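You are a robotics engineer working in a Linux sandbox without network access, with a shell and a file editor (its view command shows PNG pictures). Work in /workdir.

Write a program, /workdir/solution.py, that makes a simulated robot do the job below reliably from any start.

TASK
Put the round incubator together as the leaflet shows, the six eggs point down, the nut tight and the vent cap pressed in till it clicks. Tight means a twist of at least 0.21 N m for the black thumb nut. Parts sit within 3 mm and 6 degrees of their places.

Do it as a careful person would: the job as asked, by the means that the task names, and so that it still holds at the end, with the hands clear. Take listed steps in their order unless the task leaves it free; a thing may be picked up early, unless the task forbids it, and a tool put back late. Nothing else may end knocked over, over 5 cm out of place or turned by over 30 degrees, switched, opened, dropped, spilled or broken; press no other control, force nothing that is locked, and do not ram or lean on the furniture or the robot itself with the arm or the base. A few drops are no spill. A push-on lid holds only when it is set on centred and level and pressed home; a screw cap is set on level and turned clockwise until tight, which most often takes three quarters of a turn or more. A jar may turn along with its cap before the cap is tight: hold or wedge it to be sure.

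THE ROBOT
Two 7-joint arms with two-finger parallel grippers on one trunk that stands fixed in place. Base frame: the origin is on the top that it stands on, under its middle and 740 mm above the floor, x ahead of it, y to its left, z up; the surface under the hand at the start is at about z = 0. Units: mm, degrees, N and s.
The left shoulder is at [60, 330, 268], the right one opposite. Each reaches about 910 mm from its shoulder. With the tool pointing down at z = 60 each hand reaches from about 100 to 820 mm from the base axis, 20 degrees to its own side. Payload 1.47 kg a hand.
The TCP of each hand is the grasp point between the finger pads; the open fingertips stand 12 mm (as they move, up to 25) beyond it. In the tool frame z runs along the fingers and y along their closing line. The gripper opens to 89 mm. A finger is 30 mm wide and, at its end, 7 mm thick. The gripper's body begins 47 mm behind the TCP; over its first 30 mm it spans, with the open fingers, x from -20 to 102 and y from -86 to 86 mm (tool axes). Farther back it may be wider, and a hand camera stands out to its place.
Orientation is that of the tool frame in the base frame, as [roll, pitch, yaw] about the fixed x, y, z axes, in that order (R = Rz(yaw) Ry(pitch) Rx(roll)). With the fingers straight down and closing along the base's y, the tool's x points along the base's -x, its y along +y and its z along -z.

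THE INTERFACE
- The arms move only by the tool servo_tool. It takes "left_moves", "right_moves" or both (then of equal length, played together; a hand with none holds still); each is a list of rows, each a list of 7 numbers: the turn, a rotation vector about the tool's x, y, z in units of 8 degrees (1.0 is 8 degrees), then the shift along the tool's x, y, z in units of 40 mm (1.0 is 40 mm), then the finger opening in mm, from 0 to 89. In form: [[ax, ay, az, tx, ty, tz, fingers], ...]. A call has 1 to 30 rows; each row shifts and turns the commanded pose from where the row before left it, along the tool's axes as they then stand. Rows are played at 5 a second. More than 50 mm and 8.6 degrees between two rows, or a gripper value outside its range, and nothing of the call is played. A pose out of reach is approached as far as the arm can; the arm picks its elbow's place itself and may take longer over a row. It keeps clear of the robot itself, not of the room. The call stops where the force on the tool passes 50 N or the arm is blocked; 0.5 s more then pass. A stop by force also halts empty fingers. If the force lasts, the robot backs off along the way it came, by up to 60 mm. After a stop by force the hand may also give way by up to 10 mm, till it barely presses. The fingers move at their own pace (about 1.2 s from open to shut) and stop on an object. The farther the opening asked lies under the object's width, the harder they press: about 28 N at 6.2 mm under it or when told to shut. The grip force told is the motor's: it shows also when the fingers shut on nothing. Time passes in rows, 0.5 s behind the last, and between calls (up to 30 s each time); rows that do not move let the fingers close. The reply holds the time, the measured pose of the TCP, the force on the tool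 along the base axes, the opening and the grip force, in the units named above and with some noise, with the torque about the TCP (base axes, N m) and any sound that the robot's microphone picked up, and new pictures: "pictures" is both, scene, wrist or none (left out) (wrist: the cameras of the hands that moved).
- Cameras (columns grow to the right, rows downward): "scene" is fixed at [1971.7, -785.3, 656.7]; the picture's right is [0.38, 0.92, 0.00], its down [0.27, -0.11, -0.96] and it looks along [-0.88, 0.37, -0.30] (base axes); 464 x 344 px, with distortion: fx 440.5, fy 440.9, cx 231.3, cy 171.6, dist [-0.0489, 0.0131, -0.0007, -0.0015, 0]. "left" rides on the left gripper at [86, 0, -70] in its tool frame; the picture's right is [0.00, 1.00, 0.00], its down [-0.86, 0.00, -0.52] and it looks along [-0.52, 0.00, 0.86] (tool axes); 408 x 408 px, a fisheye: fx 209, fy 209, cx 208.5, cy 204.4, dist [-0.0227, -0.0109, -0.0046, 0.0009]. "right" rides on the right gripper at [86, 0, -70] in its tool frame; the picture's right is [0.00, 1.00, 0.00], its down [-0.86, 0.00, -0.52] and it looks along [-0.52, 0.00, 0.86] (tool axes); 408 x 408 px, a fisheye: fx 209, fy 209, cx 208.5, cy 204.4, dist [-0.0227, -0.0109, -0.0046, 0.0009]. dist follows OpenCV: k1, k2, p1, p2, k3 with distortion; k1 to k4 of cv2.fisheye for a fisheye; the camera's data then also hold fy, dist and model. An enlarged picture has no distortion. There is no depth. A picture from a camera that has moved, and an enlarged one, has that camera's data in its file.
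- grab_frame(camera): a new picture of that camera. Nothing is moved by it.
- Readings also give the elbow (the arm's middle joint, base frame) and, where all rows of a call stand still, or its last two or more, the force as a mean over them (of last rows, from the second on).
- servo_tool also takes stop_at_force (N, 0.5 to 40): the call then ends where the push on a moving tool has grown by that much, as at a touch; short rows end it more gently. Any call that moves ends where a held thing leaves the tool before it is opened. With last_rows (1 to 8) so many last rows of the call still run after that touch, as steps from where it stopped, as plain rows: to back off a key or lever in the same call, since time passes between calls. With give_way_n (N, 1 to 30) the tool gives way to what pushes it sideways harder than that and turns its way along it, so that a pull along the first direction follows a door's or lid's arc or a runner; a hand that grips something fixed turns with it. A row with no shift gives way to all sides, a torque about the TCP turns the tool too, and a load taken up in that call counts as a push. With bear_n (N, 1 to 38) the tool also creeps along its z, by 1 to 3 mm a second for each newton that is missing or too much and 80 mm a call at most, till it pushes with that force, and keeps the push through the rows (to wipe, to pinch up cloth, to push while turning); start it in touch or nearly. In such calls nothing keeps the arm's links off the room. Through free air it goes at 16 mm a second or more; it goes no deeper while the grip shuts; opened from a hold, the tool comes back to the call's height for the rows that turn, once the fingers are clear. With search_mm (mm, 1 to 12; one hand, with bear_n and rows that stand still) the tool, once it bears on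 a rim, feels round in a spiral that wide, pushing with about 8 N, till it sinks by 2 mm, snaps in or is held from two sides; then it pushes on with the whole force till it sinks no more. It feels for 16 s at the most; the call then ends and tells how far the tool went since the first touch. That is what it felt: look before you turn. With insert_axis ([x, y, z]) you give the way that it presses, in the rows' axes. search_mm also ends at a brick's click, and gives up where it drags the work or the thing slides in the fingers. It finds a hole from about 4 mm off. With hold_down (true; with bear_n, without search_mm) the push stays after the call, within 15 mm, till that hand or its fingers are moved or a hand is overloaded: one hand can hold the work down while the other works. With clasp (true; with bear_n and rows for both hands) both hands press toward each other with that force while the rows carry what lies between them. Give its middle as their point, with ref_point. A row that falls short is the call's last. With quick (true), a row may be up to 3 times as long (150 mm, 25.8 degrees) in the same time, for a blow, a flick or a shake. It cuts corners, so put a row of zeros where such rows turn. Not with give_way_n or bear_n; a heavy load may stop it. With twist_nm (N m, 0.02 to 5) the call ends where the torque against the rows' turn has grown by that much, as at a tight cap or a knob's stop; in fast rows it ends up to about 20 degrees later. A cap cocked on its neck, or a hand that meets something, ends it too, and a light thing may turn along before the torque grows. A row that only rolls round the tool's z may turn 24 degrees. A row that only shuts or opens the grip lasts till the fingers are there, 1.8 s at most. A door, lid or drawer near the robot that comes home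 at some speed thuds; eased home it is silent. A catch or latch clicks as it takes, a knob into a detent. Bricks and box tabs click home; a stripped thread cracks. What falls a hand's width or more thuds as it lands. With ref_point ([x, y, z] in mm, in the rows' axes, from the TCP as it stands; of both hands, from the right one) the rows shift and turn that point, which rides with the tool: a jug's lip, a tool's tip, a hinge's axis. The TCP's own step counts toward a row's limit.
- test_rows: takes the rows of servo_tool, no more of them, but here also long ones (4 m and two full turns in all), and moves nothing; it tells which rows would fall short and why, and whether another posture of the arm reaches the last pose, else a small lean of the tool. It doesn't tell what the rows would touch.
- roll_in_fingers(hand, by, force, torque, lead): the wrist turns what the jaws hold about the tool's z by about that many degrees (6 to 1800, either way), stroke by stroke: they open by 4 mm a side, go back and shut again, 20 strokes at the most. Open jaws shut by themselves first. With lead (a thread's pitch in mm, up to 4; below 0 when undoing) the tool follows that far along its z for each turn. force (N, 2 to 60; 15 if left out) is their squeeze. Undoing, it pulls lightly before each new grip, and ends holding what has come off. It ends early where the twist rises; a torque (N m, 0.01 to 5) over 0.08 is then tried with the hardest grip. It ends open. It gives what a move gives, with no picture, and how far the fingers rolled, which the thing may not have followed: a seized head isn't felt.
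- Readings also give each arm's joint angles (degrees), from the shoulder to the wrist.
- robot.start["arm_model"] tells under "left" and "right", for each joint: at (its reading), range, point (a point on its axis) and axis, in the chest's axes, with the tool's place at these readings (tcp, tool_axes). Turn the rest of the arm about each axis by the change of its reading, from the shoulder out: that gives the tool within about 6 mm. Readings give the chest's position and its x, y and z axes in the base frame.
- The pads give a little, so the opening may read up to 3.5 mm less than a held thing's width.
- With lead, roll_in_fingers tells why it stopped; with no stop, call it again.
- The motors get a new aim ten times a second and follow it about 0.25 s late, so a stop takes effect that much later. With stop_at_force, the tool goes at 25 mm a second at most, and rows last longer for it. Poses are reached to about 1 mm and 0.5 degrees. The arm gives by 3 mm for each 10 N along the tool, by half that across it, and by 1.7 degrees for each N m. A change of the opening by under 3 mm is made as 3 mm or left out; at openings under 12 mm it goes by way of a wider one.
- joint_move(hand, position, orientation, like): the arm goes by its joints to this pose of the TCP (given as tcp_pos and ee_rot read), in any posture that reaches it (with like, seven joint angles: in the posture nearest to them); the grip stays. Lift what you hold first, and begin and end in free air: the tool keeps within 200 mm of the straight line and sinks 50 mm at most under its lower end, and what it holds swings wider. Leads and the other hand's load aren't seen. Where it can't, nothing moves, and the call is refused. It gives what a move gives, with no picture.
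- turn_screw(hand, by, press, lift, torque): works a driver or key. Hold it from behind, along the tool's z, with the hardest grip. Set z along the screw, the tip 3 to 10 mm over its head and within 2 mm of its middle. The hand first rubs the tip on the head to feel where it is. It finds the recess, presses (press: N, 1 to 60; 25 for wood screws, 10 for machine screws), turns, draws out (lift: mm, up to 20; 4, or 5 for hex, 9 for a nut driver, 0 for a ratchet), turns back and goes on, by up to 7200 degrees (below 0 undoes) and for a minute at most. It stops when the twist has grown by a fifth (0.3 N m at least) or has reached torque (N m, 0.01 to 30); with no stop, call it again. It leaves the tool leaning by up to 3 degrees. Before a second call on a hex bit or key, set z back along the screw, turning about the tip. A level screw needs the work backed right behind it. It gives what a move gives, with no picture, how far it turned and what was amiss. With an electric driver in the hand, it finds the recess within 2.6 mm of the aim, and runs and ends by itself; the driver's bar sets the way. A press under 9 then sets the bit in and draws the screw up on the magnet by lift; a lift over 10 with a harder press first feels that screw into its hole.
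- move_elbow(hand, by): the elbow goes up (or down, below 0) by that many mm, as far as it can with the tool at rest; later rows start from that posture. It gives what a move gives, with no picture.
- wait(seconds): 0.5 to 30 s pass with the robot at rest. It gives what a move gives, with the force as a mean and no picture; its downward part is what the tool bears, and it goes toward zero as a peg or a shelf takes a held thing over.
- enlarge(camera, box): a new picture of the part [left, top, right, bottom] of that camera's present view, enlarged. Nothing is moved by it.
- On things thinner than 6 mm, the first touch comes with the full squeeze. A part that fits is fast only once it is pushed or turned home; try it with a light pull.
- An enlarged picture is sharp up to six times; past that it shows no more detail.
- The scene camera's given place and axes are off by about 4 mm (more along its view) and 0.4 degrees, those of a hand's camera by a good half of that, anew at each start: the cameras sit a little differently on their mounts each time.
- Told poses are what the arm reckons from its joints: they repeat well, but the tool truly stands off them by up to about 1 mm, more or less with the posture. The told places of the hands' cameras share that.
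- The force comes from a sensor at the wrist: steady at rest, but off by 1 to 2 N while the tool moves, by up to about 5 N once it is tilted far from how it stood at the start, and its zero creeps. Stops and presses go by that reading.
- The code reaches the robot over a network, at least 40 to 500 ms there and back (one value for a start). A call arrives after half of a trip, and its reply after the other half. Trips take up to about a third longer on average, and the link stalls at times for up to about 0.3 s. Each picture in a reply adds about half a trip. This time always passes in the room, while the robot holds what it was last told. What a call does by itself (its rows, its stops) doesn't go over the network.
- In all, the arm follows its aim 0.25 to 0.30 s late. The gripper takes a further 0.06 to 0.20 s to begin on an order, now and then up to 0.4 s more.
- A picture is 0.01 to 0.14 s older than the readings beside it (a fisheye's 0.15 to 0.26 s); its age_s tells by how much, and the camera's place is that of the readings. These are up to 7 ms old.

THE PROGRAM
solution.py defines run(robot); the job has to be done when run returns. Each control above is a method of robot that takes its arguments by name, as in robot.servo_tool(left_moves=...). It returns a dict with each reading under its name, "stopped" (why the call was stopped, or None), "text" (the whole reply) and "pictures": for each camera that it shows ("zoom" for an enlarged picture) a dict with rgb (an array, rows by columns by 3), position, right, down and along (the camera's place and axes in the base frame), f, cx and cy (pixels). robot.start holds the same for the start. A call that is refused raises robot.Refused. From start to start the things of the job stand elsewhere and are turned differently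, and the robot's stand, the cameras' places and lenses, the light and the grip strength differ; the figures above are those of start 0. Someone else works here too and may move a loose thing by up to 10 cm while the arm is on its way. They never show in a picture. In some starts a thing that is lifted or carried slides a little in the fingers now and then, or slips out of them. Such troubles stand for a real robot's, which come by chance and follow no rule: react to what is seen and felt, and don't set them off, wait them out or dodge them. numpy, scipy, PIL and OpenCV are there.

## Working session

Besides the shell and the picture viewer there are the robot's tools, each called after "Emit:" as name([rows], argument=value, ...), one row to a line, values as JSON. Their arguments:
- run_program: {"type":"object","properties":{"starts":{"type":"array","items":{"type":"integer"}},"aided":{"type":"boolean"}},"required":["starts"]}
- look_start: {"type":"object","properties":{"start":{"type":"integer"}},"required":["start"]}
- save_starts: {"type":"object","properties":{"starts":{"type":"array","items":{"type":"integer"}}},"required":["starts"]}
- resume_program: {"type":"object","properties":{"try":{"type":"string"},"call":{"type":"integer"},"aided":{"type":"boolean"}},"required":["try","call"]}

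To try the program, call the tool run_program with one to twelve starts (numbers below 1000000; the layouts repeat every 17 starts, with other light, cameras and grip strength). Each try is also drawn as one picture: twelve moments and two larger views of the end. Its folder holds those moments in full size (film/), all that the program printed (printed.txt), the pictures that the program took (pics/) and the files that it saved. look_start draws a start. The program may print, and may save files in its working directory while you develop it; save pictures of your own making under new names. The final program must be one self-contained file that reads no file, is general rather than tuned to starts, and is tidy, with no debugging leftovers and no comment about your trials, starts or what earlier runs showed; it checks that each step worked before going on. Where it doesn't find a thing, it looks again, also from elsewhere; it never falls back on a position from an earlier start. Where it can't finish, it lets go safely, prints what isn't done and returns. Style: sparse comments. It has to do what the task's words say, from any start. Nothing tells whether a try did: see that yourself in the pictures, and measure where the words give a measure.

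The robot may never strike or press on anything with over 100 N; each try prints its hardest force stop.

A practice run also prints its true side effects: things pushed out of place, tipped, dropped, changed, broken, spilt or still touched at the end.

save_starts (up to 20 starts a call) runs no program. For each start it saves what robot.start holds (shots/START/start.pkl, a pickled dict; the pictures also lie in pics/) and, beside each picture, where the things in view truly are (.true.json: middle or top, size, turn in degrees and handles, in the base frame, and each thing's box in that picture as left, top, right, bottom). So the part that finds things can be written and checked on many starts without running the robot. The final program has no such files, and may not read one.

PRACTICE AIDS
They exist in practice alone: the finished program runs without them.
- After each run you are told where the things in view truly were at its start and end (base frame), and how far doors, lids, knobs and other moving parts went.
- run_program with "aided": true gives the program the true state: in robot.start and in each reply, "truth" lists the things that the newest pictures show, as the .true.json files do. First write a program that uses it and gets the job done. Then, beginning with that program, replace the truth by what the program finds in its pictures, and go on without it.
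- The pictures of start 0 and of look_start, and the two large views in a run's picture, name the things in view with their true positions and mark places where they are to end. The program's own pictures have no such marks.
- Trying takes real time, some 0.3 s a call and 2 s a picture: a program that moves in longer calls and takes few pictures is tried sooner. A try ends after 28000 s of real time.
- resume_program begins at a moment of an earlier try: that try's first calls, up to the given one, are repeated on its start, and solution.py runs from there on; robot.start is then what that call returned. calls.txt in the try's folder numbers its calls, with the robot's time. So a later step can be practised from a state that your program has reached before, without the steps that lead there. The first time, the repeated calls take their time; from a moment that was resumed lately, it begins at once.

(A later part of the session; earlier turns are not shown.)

```bash
cd /workdir && cat src/10_geometry.py src/20_shapes.py src/30_world.py src/60_rig.py
```

```text
"""Puts the round incubator together: pots, carousel, thumb nut, eggs, dome and vent cap.

Poses are 4 x 4 matrices in the base frame; lengths are in mm and angles in degrees.
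"""
from contextlib import contextmanager, suppress
from copy import copy
from dataclasses import dataclass, field
from itertools import product

import cv2
import numpy as np
from scipy.ndimage import maximum_filter1d
from scipy.sparse import coo_matrix
from scipy.sparse.csgraph import dijkstra
from scipy.spatial import KDTree
from scipy.spatial.transform import Rotation, Slerp

HANDS = ("left", "right")


class Trouble(Exception):
    """A step did not work out."""


class Missing(Trouble):
    """A hand did not find a thing in its place."""

    def __init__(self, hand, thing):
        super().__init__(f"the {thing.name} is not where it was expected")
        self.hand, self.thing = hand, thing


# ---------------------------------------------------------------- geometry

def pose(rotation=np.eye(3), position=(0, 0, 0)):
    matrix = np.eye(4)
    matrix[:3, :3], matrix[:3, 3] = rotation, position
    return matrix


def shift(x=0.0, y=0.0, z=0.0):
    return pose(position=(x, y, z))


def turn(x=0.0, y=0.0, z=0.0):
    return pose(cv2.Rodrigues(np.radians([x, y, z]))[0])


def upward(poses, distance):
    return poses + np.multiply.outer(distance, shift(z=1) - np.eye(4))


def backward(poses, distance):
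    return poses @ shift(z=-distance)


def inverse(matrix):
    return pose(matrix[:3, :3].T, -matrix[:3, :3].T @ matrix[:3, 3])


def apply(matrix, points):
    return np.asarray(points, float) @ np.swapaxes(matrix[..., :3, :3], -1, -2) + (
        matrix[:3, 3] if matrix.ndim == 2 else matrix[:, None, :3, 3])


def rotation_vector(matrix):
    return Rotation.from_matrix(matrix[:3, :3]).as_rotvec(degrees=True)


def nudged(matrix, change):
    """The pose shifted by change[:3] and turned about its own origin by change[3:], along the base axes."""
    return pose(turn(*change[3:6])[:3, :3] @ matrix[:3, :3], matrix[:3, 3] + change[:3])


def between(start, end, share):
    change = np.r_[end[:3, 3] - start[:3, 3], rotation_vector(end @ inverse(start))]
    return nudged(start, share * change)


def spaced(waypoints, stride, twirl=8.0):
    """The poses after the first along straight lines through the waypoints, at most so many mm and degrees apart."""
    path = []
    for start, end in zip(waypoints, waypoints[1:]):
        count = int(max(norm(end[:3, 3] - start[:3, 3]) / stride, norm(rotation_vector(inverse(start) @ end)) / twirl)) + 1
        path += [between(start, end, (i + 1) / count) for i in range(count)]
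    return path


def heading_of(tool):
    return bearing(-tool[:3, 1]) - 90


def pointing_down(heading, lean=0.0):
    """Tool orientation with the camera's side towards heading, leaning so that this side rises."""
    return turn(z=heading) @ turn(x=180) @ turn(y=lean)


def polar(radius, angle, z=0.0):
    radius, angle, z = np.broadcast_arrays(radius, np.radians(angle), z)
    return np.stack([radius * np.cos(angle), radius * np.sin(angle), z], -1).astype(float)


def bearing(vector):
    return np.degrees(np.arctan2(vector[1], vector[0]))


def wrapped(angle, period=360):
    return (angle + period / 2) % period - period / 2


def tilt_of(matrix):
    return np.degrees(np.arccos(np.clip(matrix[2, 2], -1, 1)))


def norm(vector):
    return np.linalg.norm(vector, axis=-1)


def differ(a, b, distance, angle):
    return norm(a[:3, 3] - b[:3, 3]) > distance or norm(rotation_vector(inverse(a) @ b)) > angle


def gap(a, b):
    """Horizontal distance between two poses."""
    return norm(a[:2, 3] - b[:2, 3])


# ---------------------------------------------------------------- the parts

@dataclass
class Kind:
    colour: str
    outline: list                   # (radius, height) of the coloured body of revolution
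    rims: list                      # (radius, height, x, y) of sharp circles that are seen from above
    solids: list                    # (x, y, inner radius, outer radius, bottom, top, rounding)
    width: float = 0                # where it is gripped
    opening: float = 0
    squeeze: float = 6
    tips: tuple = (0, 0)            # height of the fingertips on it in an upright and in a leaning grasp
    lead: float = 8                 # how far over its seat it meets its guide
    turns: int = 0                  # how many of its turns look alike; 0 for all

    @property
    def middle(self):
        heights = [z for _, z in self.outline] or [0]
        return np.array([0, 0, (min(heights) + max(heights)) / 2])

    @property
    def radius(self):
        return max((r for r, _ in self.outline), default=0)

    @property
    def extent(self):
        return max(solid[3] for solid in self.solids)

    @property
    def release(self):
        return (self.width + self.opening) / 2


RINGS = [polar(52, a)[:2] for a in (0, 120, 240)]
CUPS = [polar(58, a)[:2] for a in range(0, 360, 60)]
WELLS = list(product((-66, 0, 66), (-33, 33)))
EGG = [(20.94 * np.sin(t) * (1 + 0.13 * np.cos(t)), max(0, 26.3 + 28.7 * np.cos(t))) for t in np.linspace(0.05, 2.83, 19)]

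KINDS = {
    "base": Kind("teal", [(100.3, 0), (100.3, 56)],
                 [(95.85, 54.4, 0, 0), (18.8, 41.2, 0, 0)] + [(26.15, 21.5, *c) for c in RINGS],
                 [(0, 0, 0, 100, 0, 14, 0), (0, 0, 89, 100, 0, 48, 0), (0, 0, 95, 100, 0, 56, 0),
                  (0, 0, 0, 19, 0, 42, 0), (0, 0, 0, 7, 0, 70, 0)]
                 + [(*c, 22, 26, 0, 21.5, 0) for c in RINGS] + [(102, y, 0, 16, 0, 46, 0) for y in (-24, 0, 24)],
                 turns=3),
    "pot": Kind("blue", [(19.4, 0), (21.08, 1.2), (21.08, 25)], [(21.08, 25, 0, 0), (18, 25, 0, 0)],
                [(0, 0, 0, 21, 0, 25, 0)], width=42, opening=60, tips=(11, 4)),
    "carousel": Kind("orange", [(85.1, 0), (85.1, 4)],
                     [(15.2, 34, 0, 0)] + [(r, 26, *c) for c in CUPS for r in (21.1, 25.8)],
                     [(0, 0, 0, 85, 0, 4, 0), (0, 0, 0, 15, 0, 34, 0)]
                     + [(*c, 20, 25.7, 20, 26, 0) for c in CUPS] + [(*c, 0, 20, 0, 20, 0) for c in CUPS],
                     width=30, opening=37.5, squeeze=7, tips=(18, 18), lead=28, turns=6),
    "nut": Kind("black", [(10.7, 0), (15.3, 7.55), (15.3, 16.5), (13.6, 18)], [(3.3, 18, 0, 0)],
                [(0, 0, 0, 15.6, 0, 18, 0)], width=30.4, opening=48, tips=(5, 3), lead=10),
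    "egg": Kind("egg", EGG, [], [(0, 0, 0, 21, 9, 55, 21), (0, 0, 0, 14, 0, 28, 14)],
                width=41.5, opening=60, tips=(24, 17.2), lead=12),
    "dome": Kind("teal", [(24.1, 75), (24.1, 95)], [(24.1, 95, 0, 0), (17.05, 95, 0, 0), (15.55, 93.5, 0, 0)],
                 [(0, 0, 0, 94.5, 0, 48, 0), (0, 0, 0, 94.5, 5, 75, 35), (0, 0, 15.4, 24, 72, 95, 0)],
                 width=48, opening=66, squeeze=8, tips=(77.5, 77)),
    "cap": Kind("red", [(15, 0), (20.05, 10), (20.05, 24), (18, 26)], [(20.05, 24, 0, 0)],
                [(0, 0, 0, 15, 0, 10, 0), (0, 0, 0, 20, 10, 26, 0)], width=40, opening=58, tips=(12.5, 6)),
    "stud": Kind("pale", [(3, 84), (3, 91), (2.1, 92)], [(2.1, 92, 0, 0)], [(0, 0, 0, 3, 70, 92, 0)]),
    "holder": Kind("pale", [], [(r, 26, *c) for c in WELLS for r in (21.1, 25.8)],
                   [(*c, 19, 26, 0, 26, 0) for c in WELLS]),
}
SEATS = {
    "pot": [shift(*c, 13.5) for c in RINGS],
    "carousel": [shift(z=42) @ turn(z=30)],
    "nut": [shift(z=82)],
    "egg": [shift(*polar(58, angle, 46)) for angle in range(30, 360, 60)],
    "dome": [shift(z=48)],
    "cap": [shift(z=135)],
}
GUIDES = {"pot": ["base"], "carousel": ["base"], "nut": ["stud", "carousel"], "egg": ["carousel"],
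          "dome": ["carousel"], "cap": ["dome"]}
COUNTS = {"base": 1, "carousel": 1, "dome": 1, "pot": 3, "cap": 1, "nut": 1, "egg": 6}

# The leaflet's stand, seen from the side as (y, z): the front edge, the board's top and the foot's rear edge.
STAND = np.array([(-96.5, 1.5), (53, 265), (96.5, 1.5)])
STAND_HALF_WIDTH = 210


@dataclass(eq=False)
class Thing:
    name: str
    pose: np.ndarray
    seat: np.ndarray = None                         # its pose in the base's frame, once it is mounted
    refused: list = field(default_factory=list)     # tool poses that did not work where it lies now

    @property
    def kind(self):
        return KINDS[self.name]

    @property
    def middle(self):
        return apply(self.pose, self.kind.middle)


# ---------------------------------------------------------------- the robot

def fingertip(opening):
    """How far the fingertips stand beyond the TCP."""
    return np.sqrt(55 ** 2 - (35.5 - (89 - opening) / 2) ** 2) - 30


def gripper_balls(opening):
    """Balls (x, y, z, radius) that fill the gripper, in the tool frame."""
    tip, half = fingertip(opening), opening / 2
    side = [(x, half + 3.5, tip - z, 3.5) for x in (-12, -4, 4, 12) for z in (3.5, 11, 20, 33)]
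    side += [(x, half + 8, tip - z, 5) for x in (-4, 4) for z in (16, 27)]
    side += [(0, half + 13, tip - 44, 14), (0, half + 26, tip - 61, 15), (0, half / 2 + 32, tip / 2 - 76, 16),
             (0, 24, -66, 21), (0, 20, -92, 28), (0, 12, -120, 35)]
    middle = [(0, 0, -66, 21), (-24, 0, -105, 24), (0, 0, -150, 44), (84, 0, -71, 22), (58, 0, -100, 12)]
    return np.array(side + [(x, -y, z, r) for x, y, z, r in side] + middle, float)


def carried_balls(thing, grasp):
    """Balls that fill a thing, in the frame of the tool that holds it at grasp."""
    balls = []
    for x, y, _, outer, bottom, top, rounding in thing.kind.solids:
        radius = max(rounding, min(outer, top - bottom, 12) / 2)
        ring = polar(outer - radius, np.arange(0, 360, max(12, 500 / outer) if outer > radius else 360))
        balls += [(*(p + (x, y, bottom + radius)), radius) for p in ring]
    balls = np.array(balls)
    return np.c_[apply(inverse(grasp), balls[:, :3]), balls[:, 3]]


MAST = np.array([(0, 0, 0, 48, 0, 46, 0)] + [(x, 0, 0, 32, 40, 112, 0) for x in (15, -30, -75)]
                + [(x, y, 0, 20, 85, 120, 0) for x in (30, 58) for y in (-14, 14)]
                + [(-15 - 0.27 * (z - 100), 0, 0, 24, z - 24, z + 24, 24) for z in range(125, 800, 35)], float)


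class Arm:
    """Kinematics of one arm."""

    def __init__(self, model, start):
        chest = pose(np.array(start["chest axes"]).T, start["chest position"])
        self.rest = np.array(model["at"], float)
        self.limits = np.array(model["range"], float)
        self.points = apply(chest, model["point"])
        self.axes = np.array(model["axis"]) @ chest[:3, :3].T
        self.axes /= norm(self.axes)[:, None]
        self.tool = chest @ pose(Rotation.from_matrix(np.array(model["tool_axes"]).T).as_matrix(), model["tcp"])
        self.shoulder = self.points[0]
        self.column = np.array([(*self.shoulder[:2], 0, 64, 0, 14, 0), (*self.shoulder[:2], 0, 50, 0, 200, 0),
                                (*self.shoulder[:2], 0, 75, 190, 340, 50)])

    def forward(self, joints):
        """The joints' points and axes, and the tool's pose."""
        rotation, offset = np.eye(3), np.zeros(3)
        points, axes = np.empty((7, 3)), np.empty((7, 3))
        for i, angle in enumerate(np.radians(joints - self.rest)):
            points[i], axes[i] = rotation @ self.points[i] + offset, rotation @ self.axes[i]
            rotation = rotation @ cv2.Rodrigues(self.axes[i] * angle)[0]
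            offset = points[i] - rotation @ self.points[i]
        return points, axes, pose(rotation, offset) @ self.tool

    def solve(self, target, joints, free=1.0, steps=12):
        """The nearest joint angles that reach the pose, or None."""
        for _ in range(steps):
            points, axes, tool = self.forward(joints)
            twist = cv2.Rodrigues(target[:3, :3] @ tool[:3, :3].T)[0].ravel()
            error = np.r_[target[:3, 3] - tool[:3, 3], 300 * twist]
            if norm(error) < 0.5:
                inside = (joints > self.limits[:, 0] + 8) & (joints < self.limits[:, 1] - 8)
                return joints if inside.all() and joints[3] > 12 else None
            jacobian = np.vstack([np.cross(axes, tool[:3, 3] - points).T, 300 * axes.T]) * free
            change = np.degrees(jacobian.T @ np.linalg.solve(jacobian @ jacobian.T + 25 * np.eye(6), error))
            joints = joints + change * min(1, 20 / np.abs(change).max())
        return None

    def posture(self, target, swivel=0.0):
        """Joint angles for the pose with the elbow up, swung aside by swivel."""
        wrist = apply(target, (0, 0, -247)) - self.shoulder
        if norm(wrist) > 730:
            return None
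        heading, sense = bearing(wrist), np.sign(self.axes[0, 2])
        roll = wrapped(heading - heading_of(target))
        guess = np.array([heading * sense - swivel, 20, swivel, 90, 0, 65, roll * sense])
        return self.solve(target, guess, np.array([1, 1, 0, 1, 1, 1, 1]), 30)

    def follow(self, joints, path):
        """The joint angles along a finely spaced path, or None."""
        passed = []
        for target in path:
            joints = self.solve(target, joints)
            if joints is None:
                return None
            passed.append(joints)
        return passed

    def link_balls(self, joints):
        """Balls that fill the links, from the wrist back to the shoulder."""
        points, axes, _ = self.forward(joints)
        shoulder, elbow, wrist, flange = points[[0, 3, 4, 6]]
        up = axes[4] * np.sign(axes[4] @ (elbow - wrist))
        back = axes[6] * np.sign(axes[6] @ (wrist - flange))
        balls = [(*(flange + back * d), 46) for d in (35, 85)] + [(*wrist, 60)]
        balls += [(*(wrist + up * d), 50) for d in (60, 120, 180, 240)] + [(*elbow, 90)]
        balls += [(*(points[2] + (shoulder - points[2]) * s), 65) for s in (0.1, 0.35, 0.6, 0.85)]
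        balls += [(*(shoulder + (points[2] - shoulder) * s + axes[1] * aside), 62) for s, aside in ((0.35, 60), (0, 75))]
        return np.array(balls)


# ---------------------------------------------------------------- the room

def solid_distances(solids, points):
    """Distance of each point from each upright ring with rounded edges."""
    x, y, inner, outer, bottom, top, rounding = solids.T.astype(np.float32)
    points = points.astype(np.float32)[..., None]
    radial = np.hypot(points[..., 0, :] - x, points[..., 1, :] - y)
    across = np.maximum(radial - outer + rounding, np.where(inner > 0, inner - radial, -np.inf))
    along = np.maximum(points[..., 2, :] - top, bottom - points[..., 2, :]) + rounding
    return np.hypot(np.maximum(across, 0), np.maximum(along, 0)) + np.minimum(np.maximum(across, along), 0) - rounding


def stand_distances(stand, points):
    """Distance of each point from the leaflet's board, its foot and the struts between them."""
    local = apply(inverse(stand), points)
    front, top, rear = STAND
    corners = [(front, top), (front, rear), (front + 0.65 * (top - front), rear)]
    distances = []
    for (a, b), half_width in zip(corners, (STAND_HALF_WIDTH, STAND_HALF_WIDTH, 130)):
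        share = np.clip((local[..., 1:] - a) @ (b - a) / norm(b - a) ** 2, 0, 1)
        across = norm(local[..., 1:] - a - share[..., None] * (b - a))
        distances.append(np.hypot(across, np.maximum(np.abs(local[..., 0]) - half_width, 0)))
    return np.min(distances, 0) - 2


def solids_of(thing):
    solids = np.array(thing.kind.solids, float)
    centres = apply(thing.pose, np.c_[solids[:, :2], solids[:, 4:6].mean(1)])
    half = (solids[:, 5] - solids[:, 4]) / 2
    if tilt_of(thing.pose) > 20:
        half = solids[:, 3] = np.maximum(half, solids[:, 3])
    return np.c_[centres[:, :2], solids[:, 2:4], centres[:, 2] - half, centres[:, 2] + half, solids[:, 6]]


def balls_as_solids(balls):
    x, y, z, radius = balls.T
    return np.c_[x, y, 0 * x, radius, z - radius, z + radius, radius]


def placed(balls, tool):
    """Balls in the tool frame, carried to one pose or to several."""
    centres = apply(np.asarray(tool), balls[:, :3])
    return np.concatenate([centres, np.broadcast_to(balls[:, 3:], centres.shape[:-1] + (1,))], -1)


class Obstacles:
    """What one hand has to keep clear of."""

    def __init__(self, things, stand, fixed, own):
        self.things = np.vstack([solids_of(t) for t in things] + [np.empty((0, 7))])
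        self.stand, self.fixed, self.own = stand, fixed, own

    def room(self, balls, own=True, table=True):
        """The free space around each ball."""
        points = balls[..., :3]
        low, high = points.reshape(-1, 3).min(0) - 140, points.reshape(-1, 3).max(0) + 140
        solids = np.vstack([self.things, self.fixed] + [self.own] * own)
        near = (np.abs(solids[:, :2] - (low + high)[:2] / 2) < (high - low)[:2] / 2 + solids[:, 3:4]).all(1)
        solids = solids[near & (solids[:, 5] > low[2])]
        room = np.minimum(points[..., 0] + 190, 200)
        if table:
            room = np.minimum(room, points[..., 2])
        if len(solids):
            room = np.minimum(room, solid_distances(solids, points).min(-1))
        if self.stand is not None:
            room = np.minimum(room, stand_distances(self.stand, points) - 4)
        return room - balls[..., 3]

    def tool_room(self, balls, tools):
        """The free space around the balls of a tool at each of its poses."""
        return self.room(placed(balls, tools)).min(-1)

    def arm_room(self, arm, postures):
        balls = np.array([arm.link_balls(joints) for joints in postures])
        return min(self.room(balls, own=False).min(), self.room(balls[:, :3]).min())



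# ---------------------------------------------------------------- the controls

class Rig:
    """The robot's controls in terms of poses and pictures."""

    def __init__(self, robot):
        self.robot, self.readings = robot, robot.start
        self.arms = {hand: Arm(robot.start["arm_model"][hand], robot.start) for hand in HANDS}
        self.eyes = {camera: Eye() for camera in (*HANDS, "scene")}
        self.lenses = {hand: Lens(robot.start["pictures"][hand], self.eyes[hand], self.tool(hand)) for hand in HANDS}
        self.opening = dict.fromkeys(HANDS, 89.0)

    def call(self, control, **arguments):
        try:
            reply = getattr(self.robot, control)(**arguments)
        except self.robot.Refused as refusal:
            raise Trouble(f"{control} was refused: {refusal}") from refusal
        self.readings = {**self.readings, **reply}
        return reply

    def read(self, hand, name):
        return np.array(self.readings[f"{hand}_{name}"], float)

    def tool(self, hand):
        rotation = Rotation.from_euler("xyz", self.read(hand, "ee_rot"), degrees=True)
        return pose(rotation.as_matrix(), self.read(hand, "tcp_pos"))

    def joints(self, hand):
        return self.read(hand, "joint angles")

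    def width(self, hand):
        return float(self.read(hand, "gripper_width"))

    def gripping(self, hand):
        return self.read(hand, "grip_force") > 4 and self.width(hand) > 15

    def rows(self, hand, path):
        steps = [inverse(a) @ b for a, b in zip([self.tool(hand), *path], path)]
        return [[*(rotation_vector(step) / 8).tolist(), *(step[:3, 3] / 40).tolist(), float(self.opening[hand])]
                for step in steps]

    def move(self, hand, *waypoints, stride=45.0, twirl=8.0, **options):
        """Goes straight from waypoint to waypoint; gives the last reply."""
        rows = self.rows(hand, spaced([self.tool(hand), *waypoints], stride, twirl))
        rows.append([0.0] * 6 + rows[-1][6:])
        for first in range(0, len(rows), 30):
            reply = self.call("servo_tool", **{f"{hand}_moves": rows[first:first + 30]}, **options)
            if reply["stopped"]:
                break
        return reply

    def go(self, hand, *waypoints, within=3.0, **options):
        """Moves through free air, and makes sure that the tool has arrived."""
        end = waypoints[-1]
        for _ in range(3):
            stopped = self.move(hand, *waypoints, **options)["stopped"]
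            miss = norm(self.tool(hand)[:3, 3] - end[:3, 3]) + norm(rotation_vector(inverse(end) @ self.tool(hand)))
            if stopped or miss > 25:
                raise Trouble(f"the {hand} hand did not get through: {stopped or 'out of reach'}")
            if miss < within:
                return
            waypoints = [end]
        if miss > within + 3:
            raise Trouble(f"the {hand} hand falls short")

    def can_follow(self, hand, path):
        path = path[::-1][::len(path) // 30 + 1][::-1]
        return f"{hand} hand would fall short" not in self.call("test_rows", **{f"{hand}_moves": self.rows(hand, path)})

    def swing(self, hand, target, like):
        """Goes by the joints, high over the table."""
        orientation = Rotation.from_matrix(target[:3, :3]).as_euler("xyz", degrees=True)
        reply = self.call("joint_move", hand=hand, position=target[:3, 3].tolist(), orientation=orientation.tolist(),
                          like=like.tolist())
        if reply["stopped"]:
            raise Trouble(f"the {hand} arm was stopped: {reply['stopped']}")

    def grip(self, hand, opening):
        self.opening[hand] = opening
        self.call("servo_tool", **{f"{hand}_moves": [[0.0] * 6 + [float(opening)]]})
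        return self.width(hand)

    def body(self, hand):
        """Balls that fill an arm and its gripper."""
        return np.vstack([self.arms[hand].link_balls(self.joints(hand)),
                          placed(gripper_balls(self.width(hand)), self.tool(hand))])

    def frame(self, hand):
        """A hand camera's whole view, without the robot."""
        picture = Picture(self.call("grab_frame", camera=hand)["pictures"][hand], self.eyes[hand], self.tool(hand))
        picture.hide_solids(MAST)
        for side, arm in self.arms.items():
            picture.hide_gripper(self.tool(side), self.width(side))
            picture.hide_balls(arm.link_balls(self.joints(side))[5 * (side == hand):])
            picture.hide_solids(arm.column)
        picture.learn_cast()
        return picture

    def zoom(self, hand, centre, radius):
        """An enlarged view of a ball of space, without the fingers."""
        lens = self.lenses[hand]
        centre = apply(lens.tool @ inverse(self.tool(hand)), centre)
        size = np.array(lens.data["rgb"].shape[1::-1])
        half = np.clip(lens.data["f"] * np.arctan(radius * lens.scale(centre) / lens.data["f"]), 34, 125)
        middle = np.clip(lens.project(centre), half, size - half)
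        box = np.r_[middle - half, middle + half].round().astype(int).tolist()
        data = self.call("enlarge", camera=hand, box=box)["pictures"]["zoom"]
        picture = Picture(data, self.eyes[hand], self.tool(hand))
        picture.hide_gripper(self.tool(hand), self.width(hand))
        return picture
```

```bash
cd /workdir && cat src/70_planning.py src/80_bench.py
```

```text
# ---------------------------------------------------------------- planning

HIGH = 400          # at this height the hands are clear of everything on the table
BACK_OFF = 75       # from here a hand looks at what it is about to grip
CELL = 15           # the spacing of the places through which ways are sought


@dataclass
class Plan:
    """How one hand takes a thing to a goal."""
    thing: Thing
    hand: str
    grasp: np.ndarray       # the tool in the thing's frame
    entry: tuple            # the pose that the hand comes down from, and the arm's posture there
    path: list
    goal: np.ndarray        # the thing's pose at the end
    final: bool


def grips(thing):
    """Tool poses that grip a thing across its axis."""
    kind, leans = thing.kind, (0, 12, 24, 36, 45, 53, 60, -12, -24, -36)
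    axes, headings = pose(thing.pose[:3, :3]), range(30, 360, 60) if kind.turns else range(0, 360, 15)
    if tilt_of(thing.pose) > 30:
        axes, headings, leans = np.eye(4), bearing(thing.pose[:, 2]) + np.array([0, 180]), range(-42, 61, 6)
    tools = []
    for heading, lean in product(headings, leans):
        sine, cosine = np.sin(np.radians(lean)), np.cos(np.radians(lean))
        pad = np.array([-8 * sine, 0, fingertip(kind.width) - 6 - 4 * abs(sine)])
        height = np.interp(abs(lean), (0, 55), kind.tips) + (6 + 4 * abs(sine)) * cosine + (15 - 8 * abs(sine)) * abs(sine)
        if tilt_of(thing.pose) > 45 and thing.name != "egg":
            height = kind.middle[2] + 3
        tools.append(shift(*apply(thing.pose, (0, 0, height))) @ axes @ pointing_down(heading, lean) @ shift(*-pad))
    return np.array(tools)


def lean_of(tools):
    return np.degrees(np.arccos(np.clip(-tools[..., 2, 2], -1, 1)))


def strain(arm, tools):
    """How awkward tool poses are for an arm."""
    wrists = apply(tools, [(0, 0, -247)])[:, 0] - arm.shoulder
    stretch = norm(wrists)
    roll = np.abs(wrapped(bearing(wrists.T) - bearing(-tools[:, :3, 1].T) + 90))
    awkward = (np.maximum(stretch - 640, 0) / 3 + np.maximum(275 - stretch, 0) / 3 + stretch / 100 + roll / 40
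               + np.maximum(roll - 130, 0) / 3)
    return np.where((stretch > 728) | (stretch < 240) | (roll > 162), np.inf, awkward)


def crowding(obstacles, opening, tools, way_out):
    """How tight it is around open fingers at the tool poses and on their way out."""
    balls = gripper_balls(opening)
    tight = np.where(obstacles.tool_room(balls, tools) < 0.5, np.inf, 0.0)
    if np.isfinite(tight).any():
        free = np.isfinite(tight)
        room = np.min([obstacles.tool_room(balls, way_out(tools[free], d)) for d in (9, 25, 50, BACK_OFF)], 0)
        tight[free] = np.where(room < 1.5, np.inf, 90 / np.clip(room, 1, 9) - 10)
    return tight


def passable(arm, obstacles, joints, path):
    """The arm's posture at the end of a path along which its links stay clear, or None."""
    postures = arm.follow(joints, path)
    return postures[-1] if postures and obstacles.arm_room(arm, postures) > 6 else None


def way_up(arm, obstacles, joints, start, opening):
    """A straight way from start to a pose high over the table: that pose and the posture there, or None."""
    inward = np.r_[arm.shoulder[:2] - start[:2, 3], 0] / norm(arm.shoulder[:2] - start[:2, 3])
    aside, balls = np.cross(inward, (0, 0, 1)), gripper_balls(opening)
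    least = min(8, obstacles.tool_room(balls, start) - 1)
    for pull, swerve in sorted(product((0, 70, 140, 220, -80), (0, -90, 90, -180, 180)), key=norm):
        top = shift(*(pull * inward + swerve * aside + (0, 0, HIGH - start[2, 3]))) @ start
        path = spaced([start, top], 30)
        if strain(arm, top[None])[0] < 35 and obstacles.tool_room(balls, path).min() > least:
            posture = passable(arm, obstacles, joints, path)
            if posture is not None:
                return top, posture
    return None


def poses_between(arm, start, end):
    """The tool at table height at start, at end and at places around them, turned more like the nearer one."""
    ends = np.array([start[:3, 3], end[:3, 3]]) * (1, 1, 0)
    places = plane(ends.min(0) - 225, ends.max(0) + 225, CELL, 0).reshape(-1, 3)
    places = places[norm(places[:, None] - ends).sum(1) < norm(ends[1] - ends[0]) + 400]
    distances = norm(places[:, None] - ends) + 0.01
    places, shares = np.vstack([ends, places]), np.r_[0, 1, distances[:, 0] / distances.sum(1)]
    rolls = [wrapped(heading_of(tool) - bearing(tool[:3, 3] - arm.shoulder)) for tool in (start, end)]
    leans = Slerp((0, 1), Rotation.from_matrix([(turn(z=-heading_of(tool)) @ tool)[:3, :3] for tool in (start, end)]))
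    headings = bearing((places - arm.shoulder).T) + np.interp(shares, (0, 1), rolls)
    tools = np.tile(np.eye(4), (len(places), 1, 1))
    tools[:, :3, :3] = (Rotation.from_rotvec(np.outer(headings, (0, 0, 1)), degrees=True) * leans(shares)).as_matrix()
    tools[:, :3, 3] = places
    return tools


def clear_heights(obstacles, balls, tools):
    """How far each tool pose has to be lifted to be clear of the table, and how much more for the things on it."""
    spheres = placed(balls, tools)
    least = 13.1 - (spheres[..., 2] - spheres[..., 3]).min(1)
    more = 256.0 * (obstacles.tool_room(balls, upward(tools, least)) < 13)
    blocked = np.flatnonzero(more)
    for step in (128, 64, 32, 16, 8, 4):
        more[blocked] -= step * (obstacles.tool_room(balls, upward(tools, least + more - step)[blocked]) > 13)
    return least - 5, more


def cheapest_route(places, tolls):
    """The indices of neighbouring places that lead from the first to the second, or None."""
    a, b = KDTree(places[:, :2]).query_pairs(1.5 * CELL, output_type="ndarray").T
    steps = places[a] - places[b]
    costs = (norm(steps[:, :2]) + 0.1) * (tolls[a] + tolls[b]) + np.abs(steps[:, 2])
    _, onward = dijkstra(coo_matrix((costs, (a, b)), (len(places),) * 2), False, 1, return_predecessors=True)
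    route = [0]
    while route[-1] >= 0 and route[-1] != 1:
        route.append(onward[route[-1]])
    return route if route[-1] == 1 else None


def way_across(arm, obstacles, joints, start, end, hand_balls, load_balls, hover):
    """A path that carries something to a pose over end, around things rather than over them; or None."""
    balls, tools = np.vstack([hand_balls, load_balls]), poses_between(arm, start, end)
    least, more = clear_heights(obstacles, balls, tools)
    heights = least + more
    heights[1] = max(heights[1], end[2, 3] + hover)
    awkward = np.where(more < 256, 1 + strain(arm, upward(tools, heights)) / 30, np.inf)
    for caution in (0.07, 0.003):
        route = cheapest_route(upward(tools, heights)[:, :3, 3], awkward + caution * more)
        if not route:
            break
        path = list(upward(tools[route], maximum_filter1d(heights[route], 3)))
        if (obstacles.tool_room(balls, spaced(path, 15)).min() > 4
                and obstacles.tool_room(hand_balls, spaced([start, path[0]], 15) + spaced([end, path[-1]], 15)).min() > 1
                and passable(arm, obstacles, joints, spaced([start, *path[:-1:2], path[-1], end], 45, 15)) is not None):
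            return path
    return None


def way_in(arm, obstacles, tool, opening):
    """How the arm gets down to a grip: its posture there and its entry; or None."""
    for swivel in (0, -25, 25, -50, 50):
        joints = arm.posture(tool, swivel)
        hover = backward(tool, BACK_OFF)
        posture = None if joints is None else passable(arm, obstacles, joints, [tool, *spaced([tool, hover], 40)])
        entry = None if posture is None else way_up(arm, obstacles, posture, hover, opening)
        if entry:
            return joints, entry
    return None


def handy_goals(arm, obstacles, thing, tool, goals, extras):
    """The few best goals for a thing that is held with the tool at this pose."""
    ends = goals @ inverse(thing.pose) @ tool
    costs = extras + strain(arm, ends) + np.abs(wrapped(bearing(ends[:, :3, 1].T) - bearing(tool[:, 1]))) / 60
    order = [i for i in np.argsort(costs)[:160] if np.isfinite(costs[i])]
    costs = costs[order] + crowding(obstacles, thing.kind.release, ends[order], upward) if order else []
    return [goals[order[i]] for i in np.argsort(costs)[:4] if np.isfinite(costs[i])]


def way_to(arm, obstacles, thing, tool, joints, goals):
    """The path to the first of the goals to which a held thing can be carried, and that goal; or None."""
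    grasp = inverse(thing.pose) @ tool
    for goal in goals:
        there = arm.solve(goal @ grasp, joints, steps=40)
        if there is None or obstacles.arm_room(arm, [there]) < 6:
            continue
        path = way_across(arm, obstacles, joints, tool, goal @ grasp, gripper_balls(thing.kind.width),
                          carried_balls(thing, grasp), thing.kind.lead + 20)
        if path:
            return path, goal
    return None


def plan_move(bench, thing, goals, extras, most_lean, final):
    """The handiest way to take a thing to one of the goals, each of which has an extra cost; or None."""
    kind, tools, choices = thing.kind, grips(thing), []
    upright = lean_of(inverse(thing.pose) @ tools)
    for hand, arm in bench.rig.arms.items():
        costs = strain(arm, tools) + lean_of(tools) / 3 + (tools[:, 2, 0] < -0.1) * lean_of(tools) / 6
        costs += min(strain(arm, goals @ pointing_down(0)[None] @ shift(z=-30)))
        costs += max(0, 340 - norm(thing.middle[:2] - arm.shoulder[:2] * (1, -1))) / 6 + max(
            0, 160 - thing.middle[0]) / 6 * (thing.middle[1] * arm.shoulder[1] < 0)
        costs[upright > most_lean] = np.inf
        for bad_hand, bad in thing.refused:
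            likeness = norm((tools - bad)[:, :3, :3].reshape(-1, 9))
            costs += np.where(likeness < 0.1, np.inf, np.interp(likeness, (0.2, 1), (40, 6))) if bad_hand == hand else 0
        usable = np.flatnonzero(np.isfinite(costs))
        if len(usable):
            costs[usable] += crowding(bench.obstacles(hand), kind.opening, tools[usable], backward) + final * upright[usable] / 3
        choices += [(costs[i], hand, i) for i in usable if np.isfinite(costs[i])]

    for _, hand, index in sorted(choices)[:70]:
        arm, obstacles, tool = bench.rig.arms[hand], bench.obstacles(hand, thing), tools[index]
        handy = handy_goals(arm, obstacles, thing, tool, goals, extras)
        approach = handy and way_in(arm, obstacles, tool, kind.opening)
        way = approach and way_to(arm, obstacles, thing, tool, approach[0], handy)
        if way:
            return Plan(thing, hand, inverse(thing.pose) @ tool, approach[1], *way, final)
    return None


# ---------------------------------------------------------------- what is known of the table

def outlook(arm, inward, radius, lean):
    """A pose high over the table, at a bearing towards the other arm and a distance from the shoulder."""
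    heading = -inward * np.sign(arm.shoulder[1])
    return shift(*(polar(radius, heading, HIGH) + arm.shoulder * (1, 1, 0))) @ pointing_down(heading, lean)


PARKED = (-10, 310, 0)
AIMS = ("mount", "stand up", "lay down")


class Bench:
    """The things on the table, and the plans for moving them."""

    def __init__(self, rig):
        self.rig = rig
        self.things, self.stand, self.table = [], None, None
        self.mistakes = []          # things as they were thought to lie where they were then not found

    def named(self, name):
        return [thing for thing in self.things if thing.name == name]

    def mounted(self, *names):
        return [thing for name in names for thing in self.named(name) if thing.seat is not None]

    @property
    def base(self):
        return self.named("base")[0]

    def obstacles(self, hand, without=None):
        """What a hand has to avoid while the other one is parked."""
        other = self.rig.arms[HANDS[hand == "left"]]
        parked = outlook(other, *PARKED)
        body = np.vstack([other.link_balls(other.posture(parked)), placed(gripper_balls(89), parked)[-5:]])
        fixed = np.vstack([MAST, other.column, balls_as_solids(body)])
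        things = [thing for thing in self.things if thing is not without]
        return Obstacles(things, self.stand and self.stand.pose, fixed, self.rig.arms[hand].column)

    def blockers(self, thing, without=None):
        """The opaque solids around a thing."""
        solids = np.vstack([MAST[:8]] + [solids_of(other)[-1 if other.name == "dome" else 0:]
                                         for other in self.things if other not in (thing, without)])
        return solids[norm(solids[:, :2] - thing.pose[:2, 3]) < solids[:, 3] + thing.kind.radius + 80]

    def free_seats(self, thing):
        return [seat for seat in SEATS[thing.name] if all(gap(seat, other.seat) > 20 for other in self.mounted(thing.name))]

    def free_places(self, thing):
        """Places on the bare table from where a hand can take the thing to the base, each with a cost."""
        radius = thing.kind.extent
        places = self.table.grid[::4, ::4][self.table.inside[::4, ::4] > max(radius + 35, 90)]
        handy = np.zeros(len(places), bool)
        for arm in self.rig.arms.values():
            if norm((self.base.pose[:3, 3] - arm.shoulder)[:2]) < 600:
                handy |= np.abs(norm((places - arm.shoulder)[:, :2]) - 450) < 190
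        places = places[handy & (places[:, 0] > 180)]
        obstacles = self.obstacles("left", thing)
        room = obstacles.room(np.c_[places + (0, 0, 20), np.full(len(places), radius)], table=False)
        costs = (norm(places - thing.pose[:3, 3]) + norm(places - self.base.pose[:3, 3]) / 2) / 25 + 700 / np.clip(room, 1, 70)
        chosen = []
        for i in np.argsort(costs):
            if room[i] > 14 and len(chosen) < 14 and all(norm(places[i] - place) > 50 for _, place in chosen):
                chosen.append((costs[i], places[i]))
        return chosen

    def goals(self, thing, aim):
        """The poses in which a thing is mounted, stood up or laid down as it is, and the extra cost of each."""
        if aim == "mount":
            angles = range(0, 360, 360 // (thing.kind.turns or 24))
            goals = [(self.base.pose @ seat @ turn(z=angle), gap(self.base.pose @ seat, thing.pose) / 60)
                     for seat in self.free_seats(thing) for angle in angles]
        else:
            stance = np.eye(4) if aim == "stand up" else shift(*-thing.middle[:2], thing.kind.radius - thing.middle[2]) @ thing.pose
            goals = [(shift(*place) @ turn(z=angle) @ stance, cost)
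                     for cost, place in self.free_places(thing) for angle in range(0, 360, 15)]
        return [np.array(column) for column in zip(*goals)] if aim != "lay down" or tilt_of(thing.pose) > 45 else []

    def plan(self, things):
        """A plan that mounts one of the things, or else one that sets it down where it is easier to take."""
        stages = ("mount", 25), ("stand up", 61), ("mount", 61), ("lay down", 180)
        for (aim, lean), thing in product(stages, sorted(things, key=lambda thing: gap(thing.pose, self.base.pose))):
            goals = self.goals(thing, aim)
            plan = goals and plan_move(self, thing, *goals, lean, aim == "mount")
            if plan:
                return plan
        raise Trouble(f"no way to take the {things[0].name} was found")

    def plan_onward(self, hand, thing, aims):
        """A plan for what the hand already holds."""
        arm, obstacles, tool = self.rig.arms[hand], self.obstacles(hand, thing), self.rig.tool(hand)
        for aim in aims:
            goals = self.goals(thing, aim)
            handy = goals and handy_goals(arm, obstacles, thing, tool, *goals)
            way = handy and way_to(arm, obstacles, thing, tool, self.rig.joints(hand), handy)
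            if way:
                return Plan(thing, hand, inverse(thing.pose) @ tool, (), *way, aim == "mount")
        raise Trouble(f"no way onward with the {thing.name} was found")

    def on_base(self, thing):
        return norm(thing.middle[:2] - self.base.pose[:2, 3]) < 92 + thing.kind.extent

    def examine(self, thing, pictures):
        """Finds out how a loose thing rests, and where exactly; gives the share of its edges that are met."""
        if self.on_base(thing):
            return fit(thing, pictures, tumbling(thing, 1.5, 3), (4, 3, 2, 1.5, 1, 0.7))
        wells = [apply(holder.pose, (*well, 0)) for holder in self.named("holder") for well in WELLS]
        if thing.name == "egg" and any(norm(well[:2] - thing.middle[:2]) < 16 for well in wells):
            return match_in_well(thing, pictures)
        return match_on_table(thing, pictures)

    def book(self, thing):
        """Notes a thing as mounted if it sits in one of its seats."""
        for seat in self.free_seats(thing):
            if norm(apply(self.base.pose @ seat, thing.kind.middle) - thing.middle) < 4 and tilt_of(thing.pose) < 5.5:
                thing.seat, thing.pose = seat, self.base.pose @ seat

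    def follow(self, reference):
        """Moves the base and all that is mounted on it along with one of these parts."""
        base = reference.pose @ inverse(reference.seat)
        for thing in self.mounted(*KINDS):
            thing.pose = upward(base, -base[2, 3]) @ thing.seat

    def sightings(self, name, views, others, count, rotation=np.eye(3), **region):
        """The likeliest things of a kind that the views show beside the others."""
        found = []
        for score, place in spots(name, views, self.table, others, count=count + 2, **region):
            if score > 0.35:
                thing = Thing(name, pose(rotation, place))
                score += match(thing, views, turned=True)
                score -= 0.15 * sum(old.name == name and gap(old.pose, thing.pose) < 12 for old in self.mistakes)
                found.append((score, thing))
        return [thing for score, thing in sorted(found, key=lambda pair: -pair[0])[:count] if score > 0.8]

    def take_stock(self, pictures):
        """Finds the stand and all that is not mounted yet in views of the whole table."""
        self.table = Table(pictures)
        self.stand = find_stand(pictures, self.table)
        views = [picture.without(self.stand) for picture in pictures]
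        self.things = [thing for thing in self.things if thing.seat is not None]
        for name, count in COUNTS.items():
            if missing := count - len(self.named(name)):
                self.things += self.sightings(name, views, self.things, missing)
            if name == "dome":
                self.things += filter(None, [find_holder(views, self.table, self.things)])

    def refine(self, pictures):
        """Measures everything in the same views again, now that the cameras are known better."""
        if self.stand:
            fit(self.stand, pictures, freedoms(5, 5, 2, 2, 2, 2), (6, 5, 4), "ground")
        views = [picture.without(self.stand) for picture in pictures]
        for thing in self.things:
            if thing.name == "egg":
                self.examine(thing, views)
            elif thing.name not in ("base", "holder"):
                match(thing, views)

    def find_base(self, pictures):
        """Looks for the base around its last place, by its uppermost large part; gives whether it was found."""
        top = self.mounted("base", "carousel", "dome")[-1]
        views = [picture.without(self.stand) for picture in pictures]
        for seen in self.sightings(top.name, views, [], 1, top.pose[:3, :3], centre=top.pose[:3, 3], reach=190):
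            top.pose = seen.pose
            self.follow(top)
            return True
        return False

    def find_on_table(self, thing, picture):
        """Looks for a thing around its last place; gives whether it was found."""
        views, others = [picture.without(self.stand)], [other for other in self.things if other is not thing]
        for seen in self.sightings(thing.name, views, others, 1, centre=thing.middle * (1, 1, 0), reach=190):
            if not self.on_base(seen) and self.examine(seen, views) > 0.45:
                thing.pose, thing.refused = seen.pose, thing.refused * int(gap(thing.pose, seen.pose) < 5)
                return True
        return False

    def find_on_base(self, thing, pictures):
        """Looks for a thing that may have fallen onto the base; gives whether it was found."""
        wide = [picture for picture in pictures if picture.wide]
        others = [other for other in self.named(thing.name) if other is not thing]
        score, place = max((spots(thing.name, wide, self.table, others, (*self.base.pose[:2, 3], level), 150, 1)[0]
                            for level in range(0, 140, 6)), key=lambda spot: spot[0])
        seen = Thing(thing.name, shift(*place))
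        for picture in pictures:
            picture.blockers = self.blockers(seen, thing)
        if score < 0.35 or match_any_way(seen, pictures) < 0.45:
            return False
        thing.pose = seen.pose
        self.book(thing)
        return True
```

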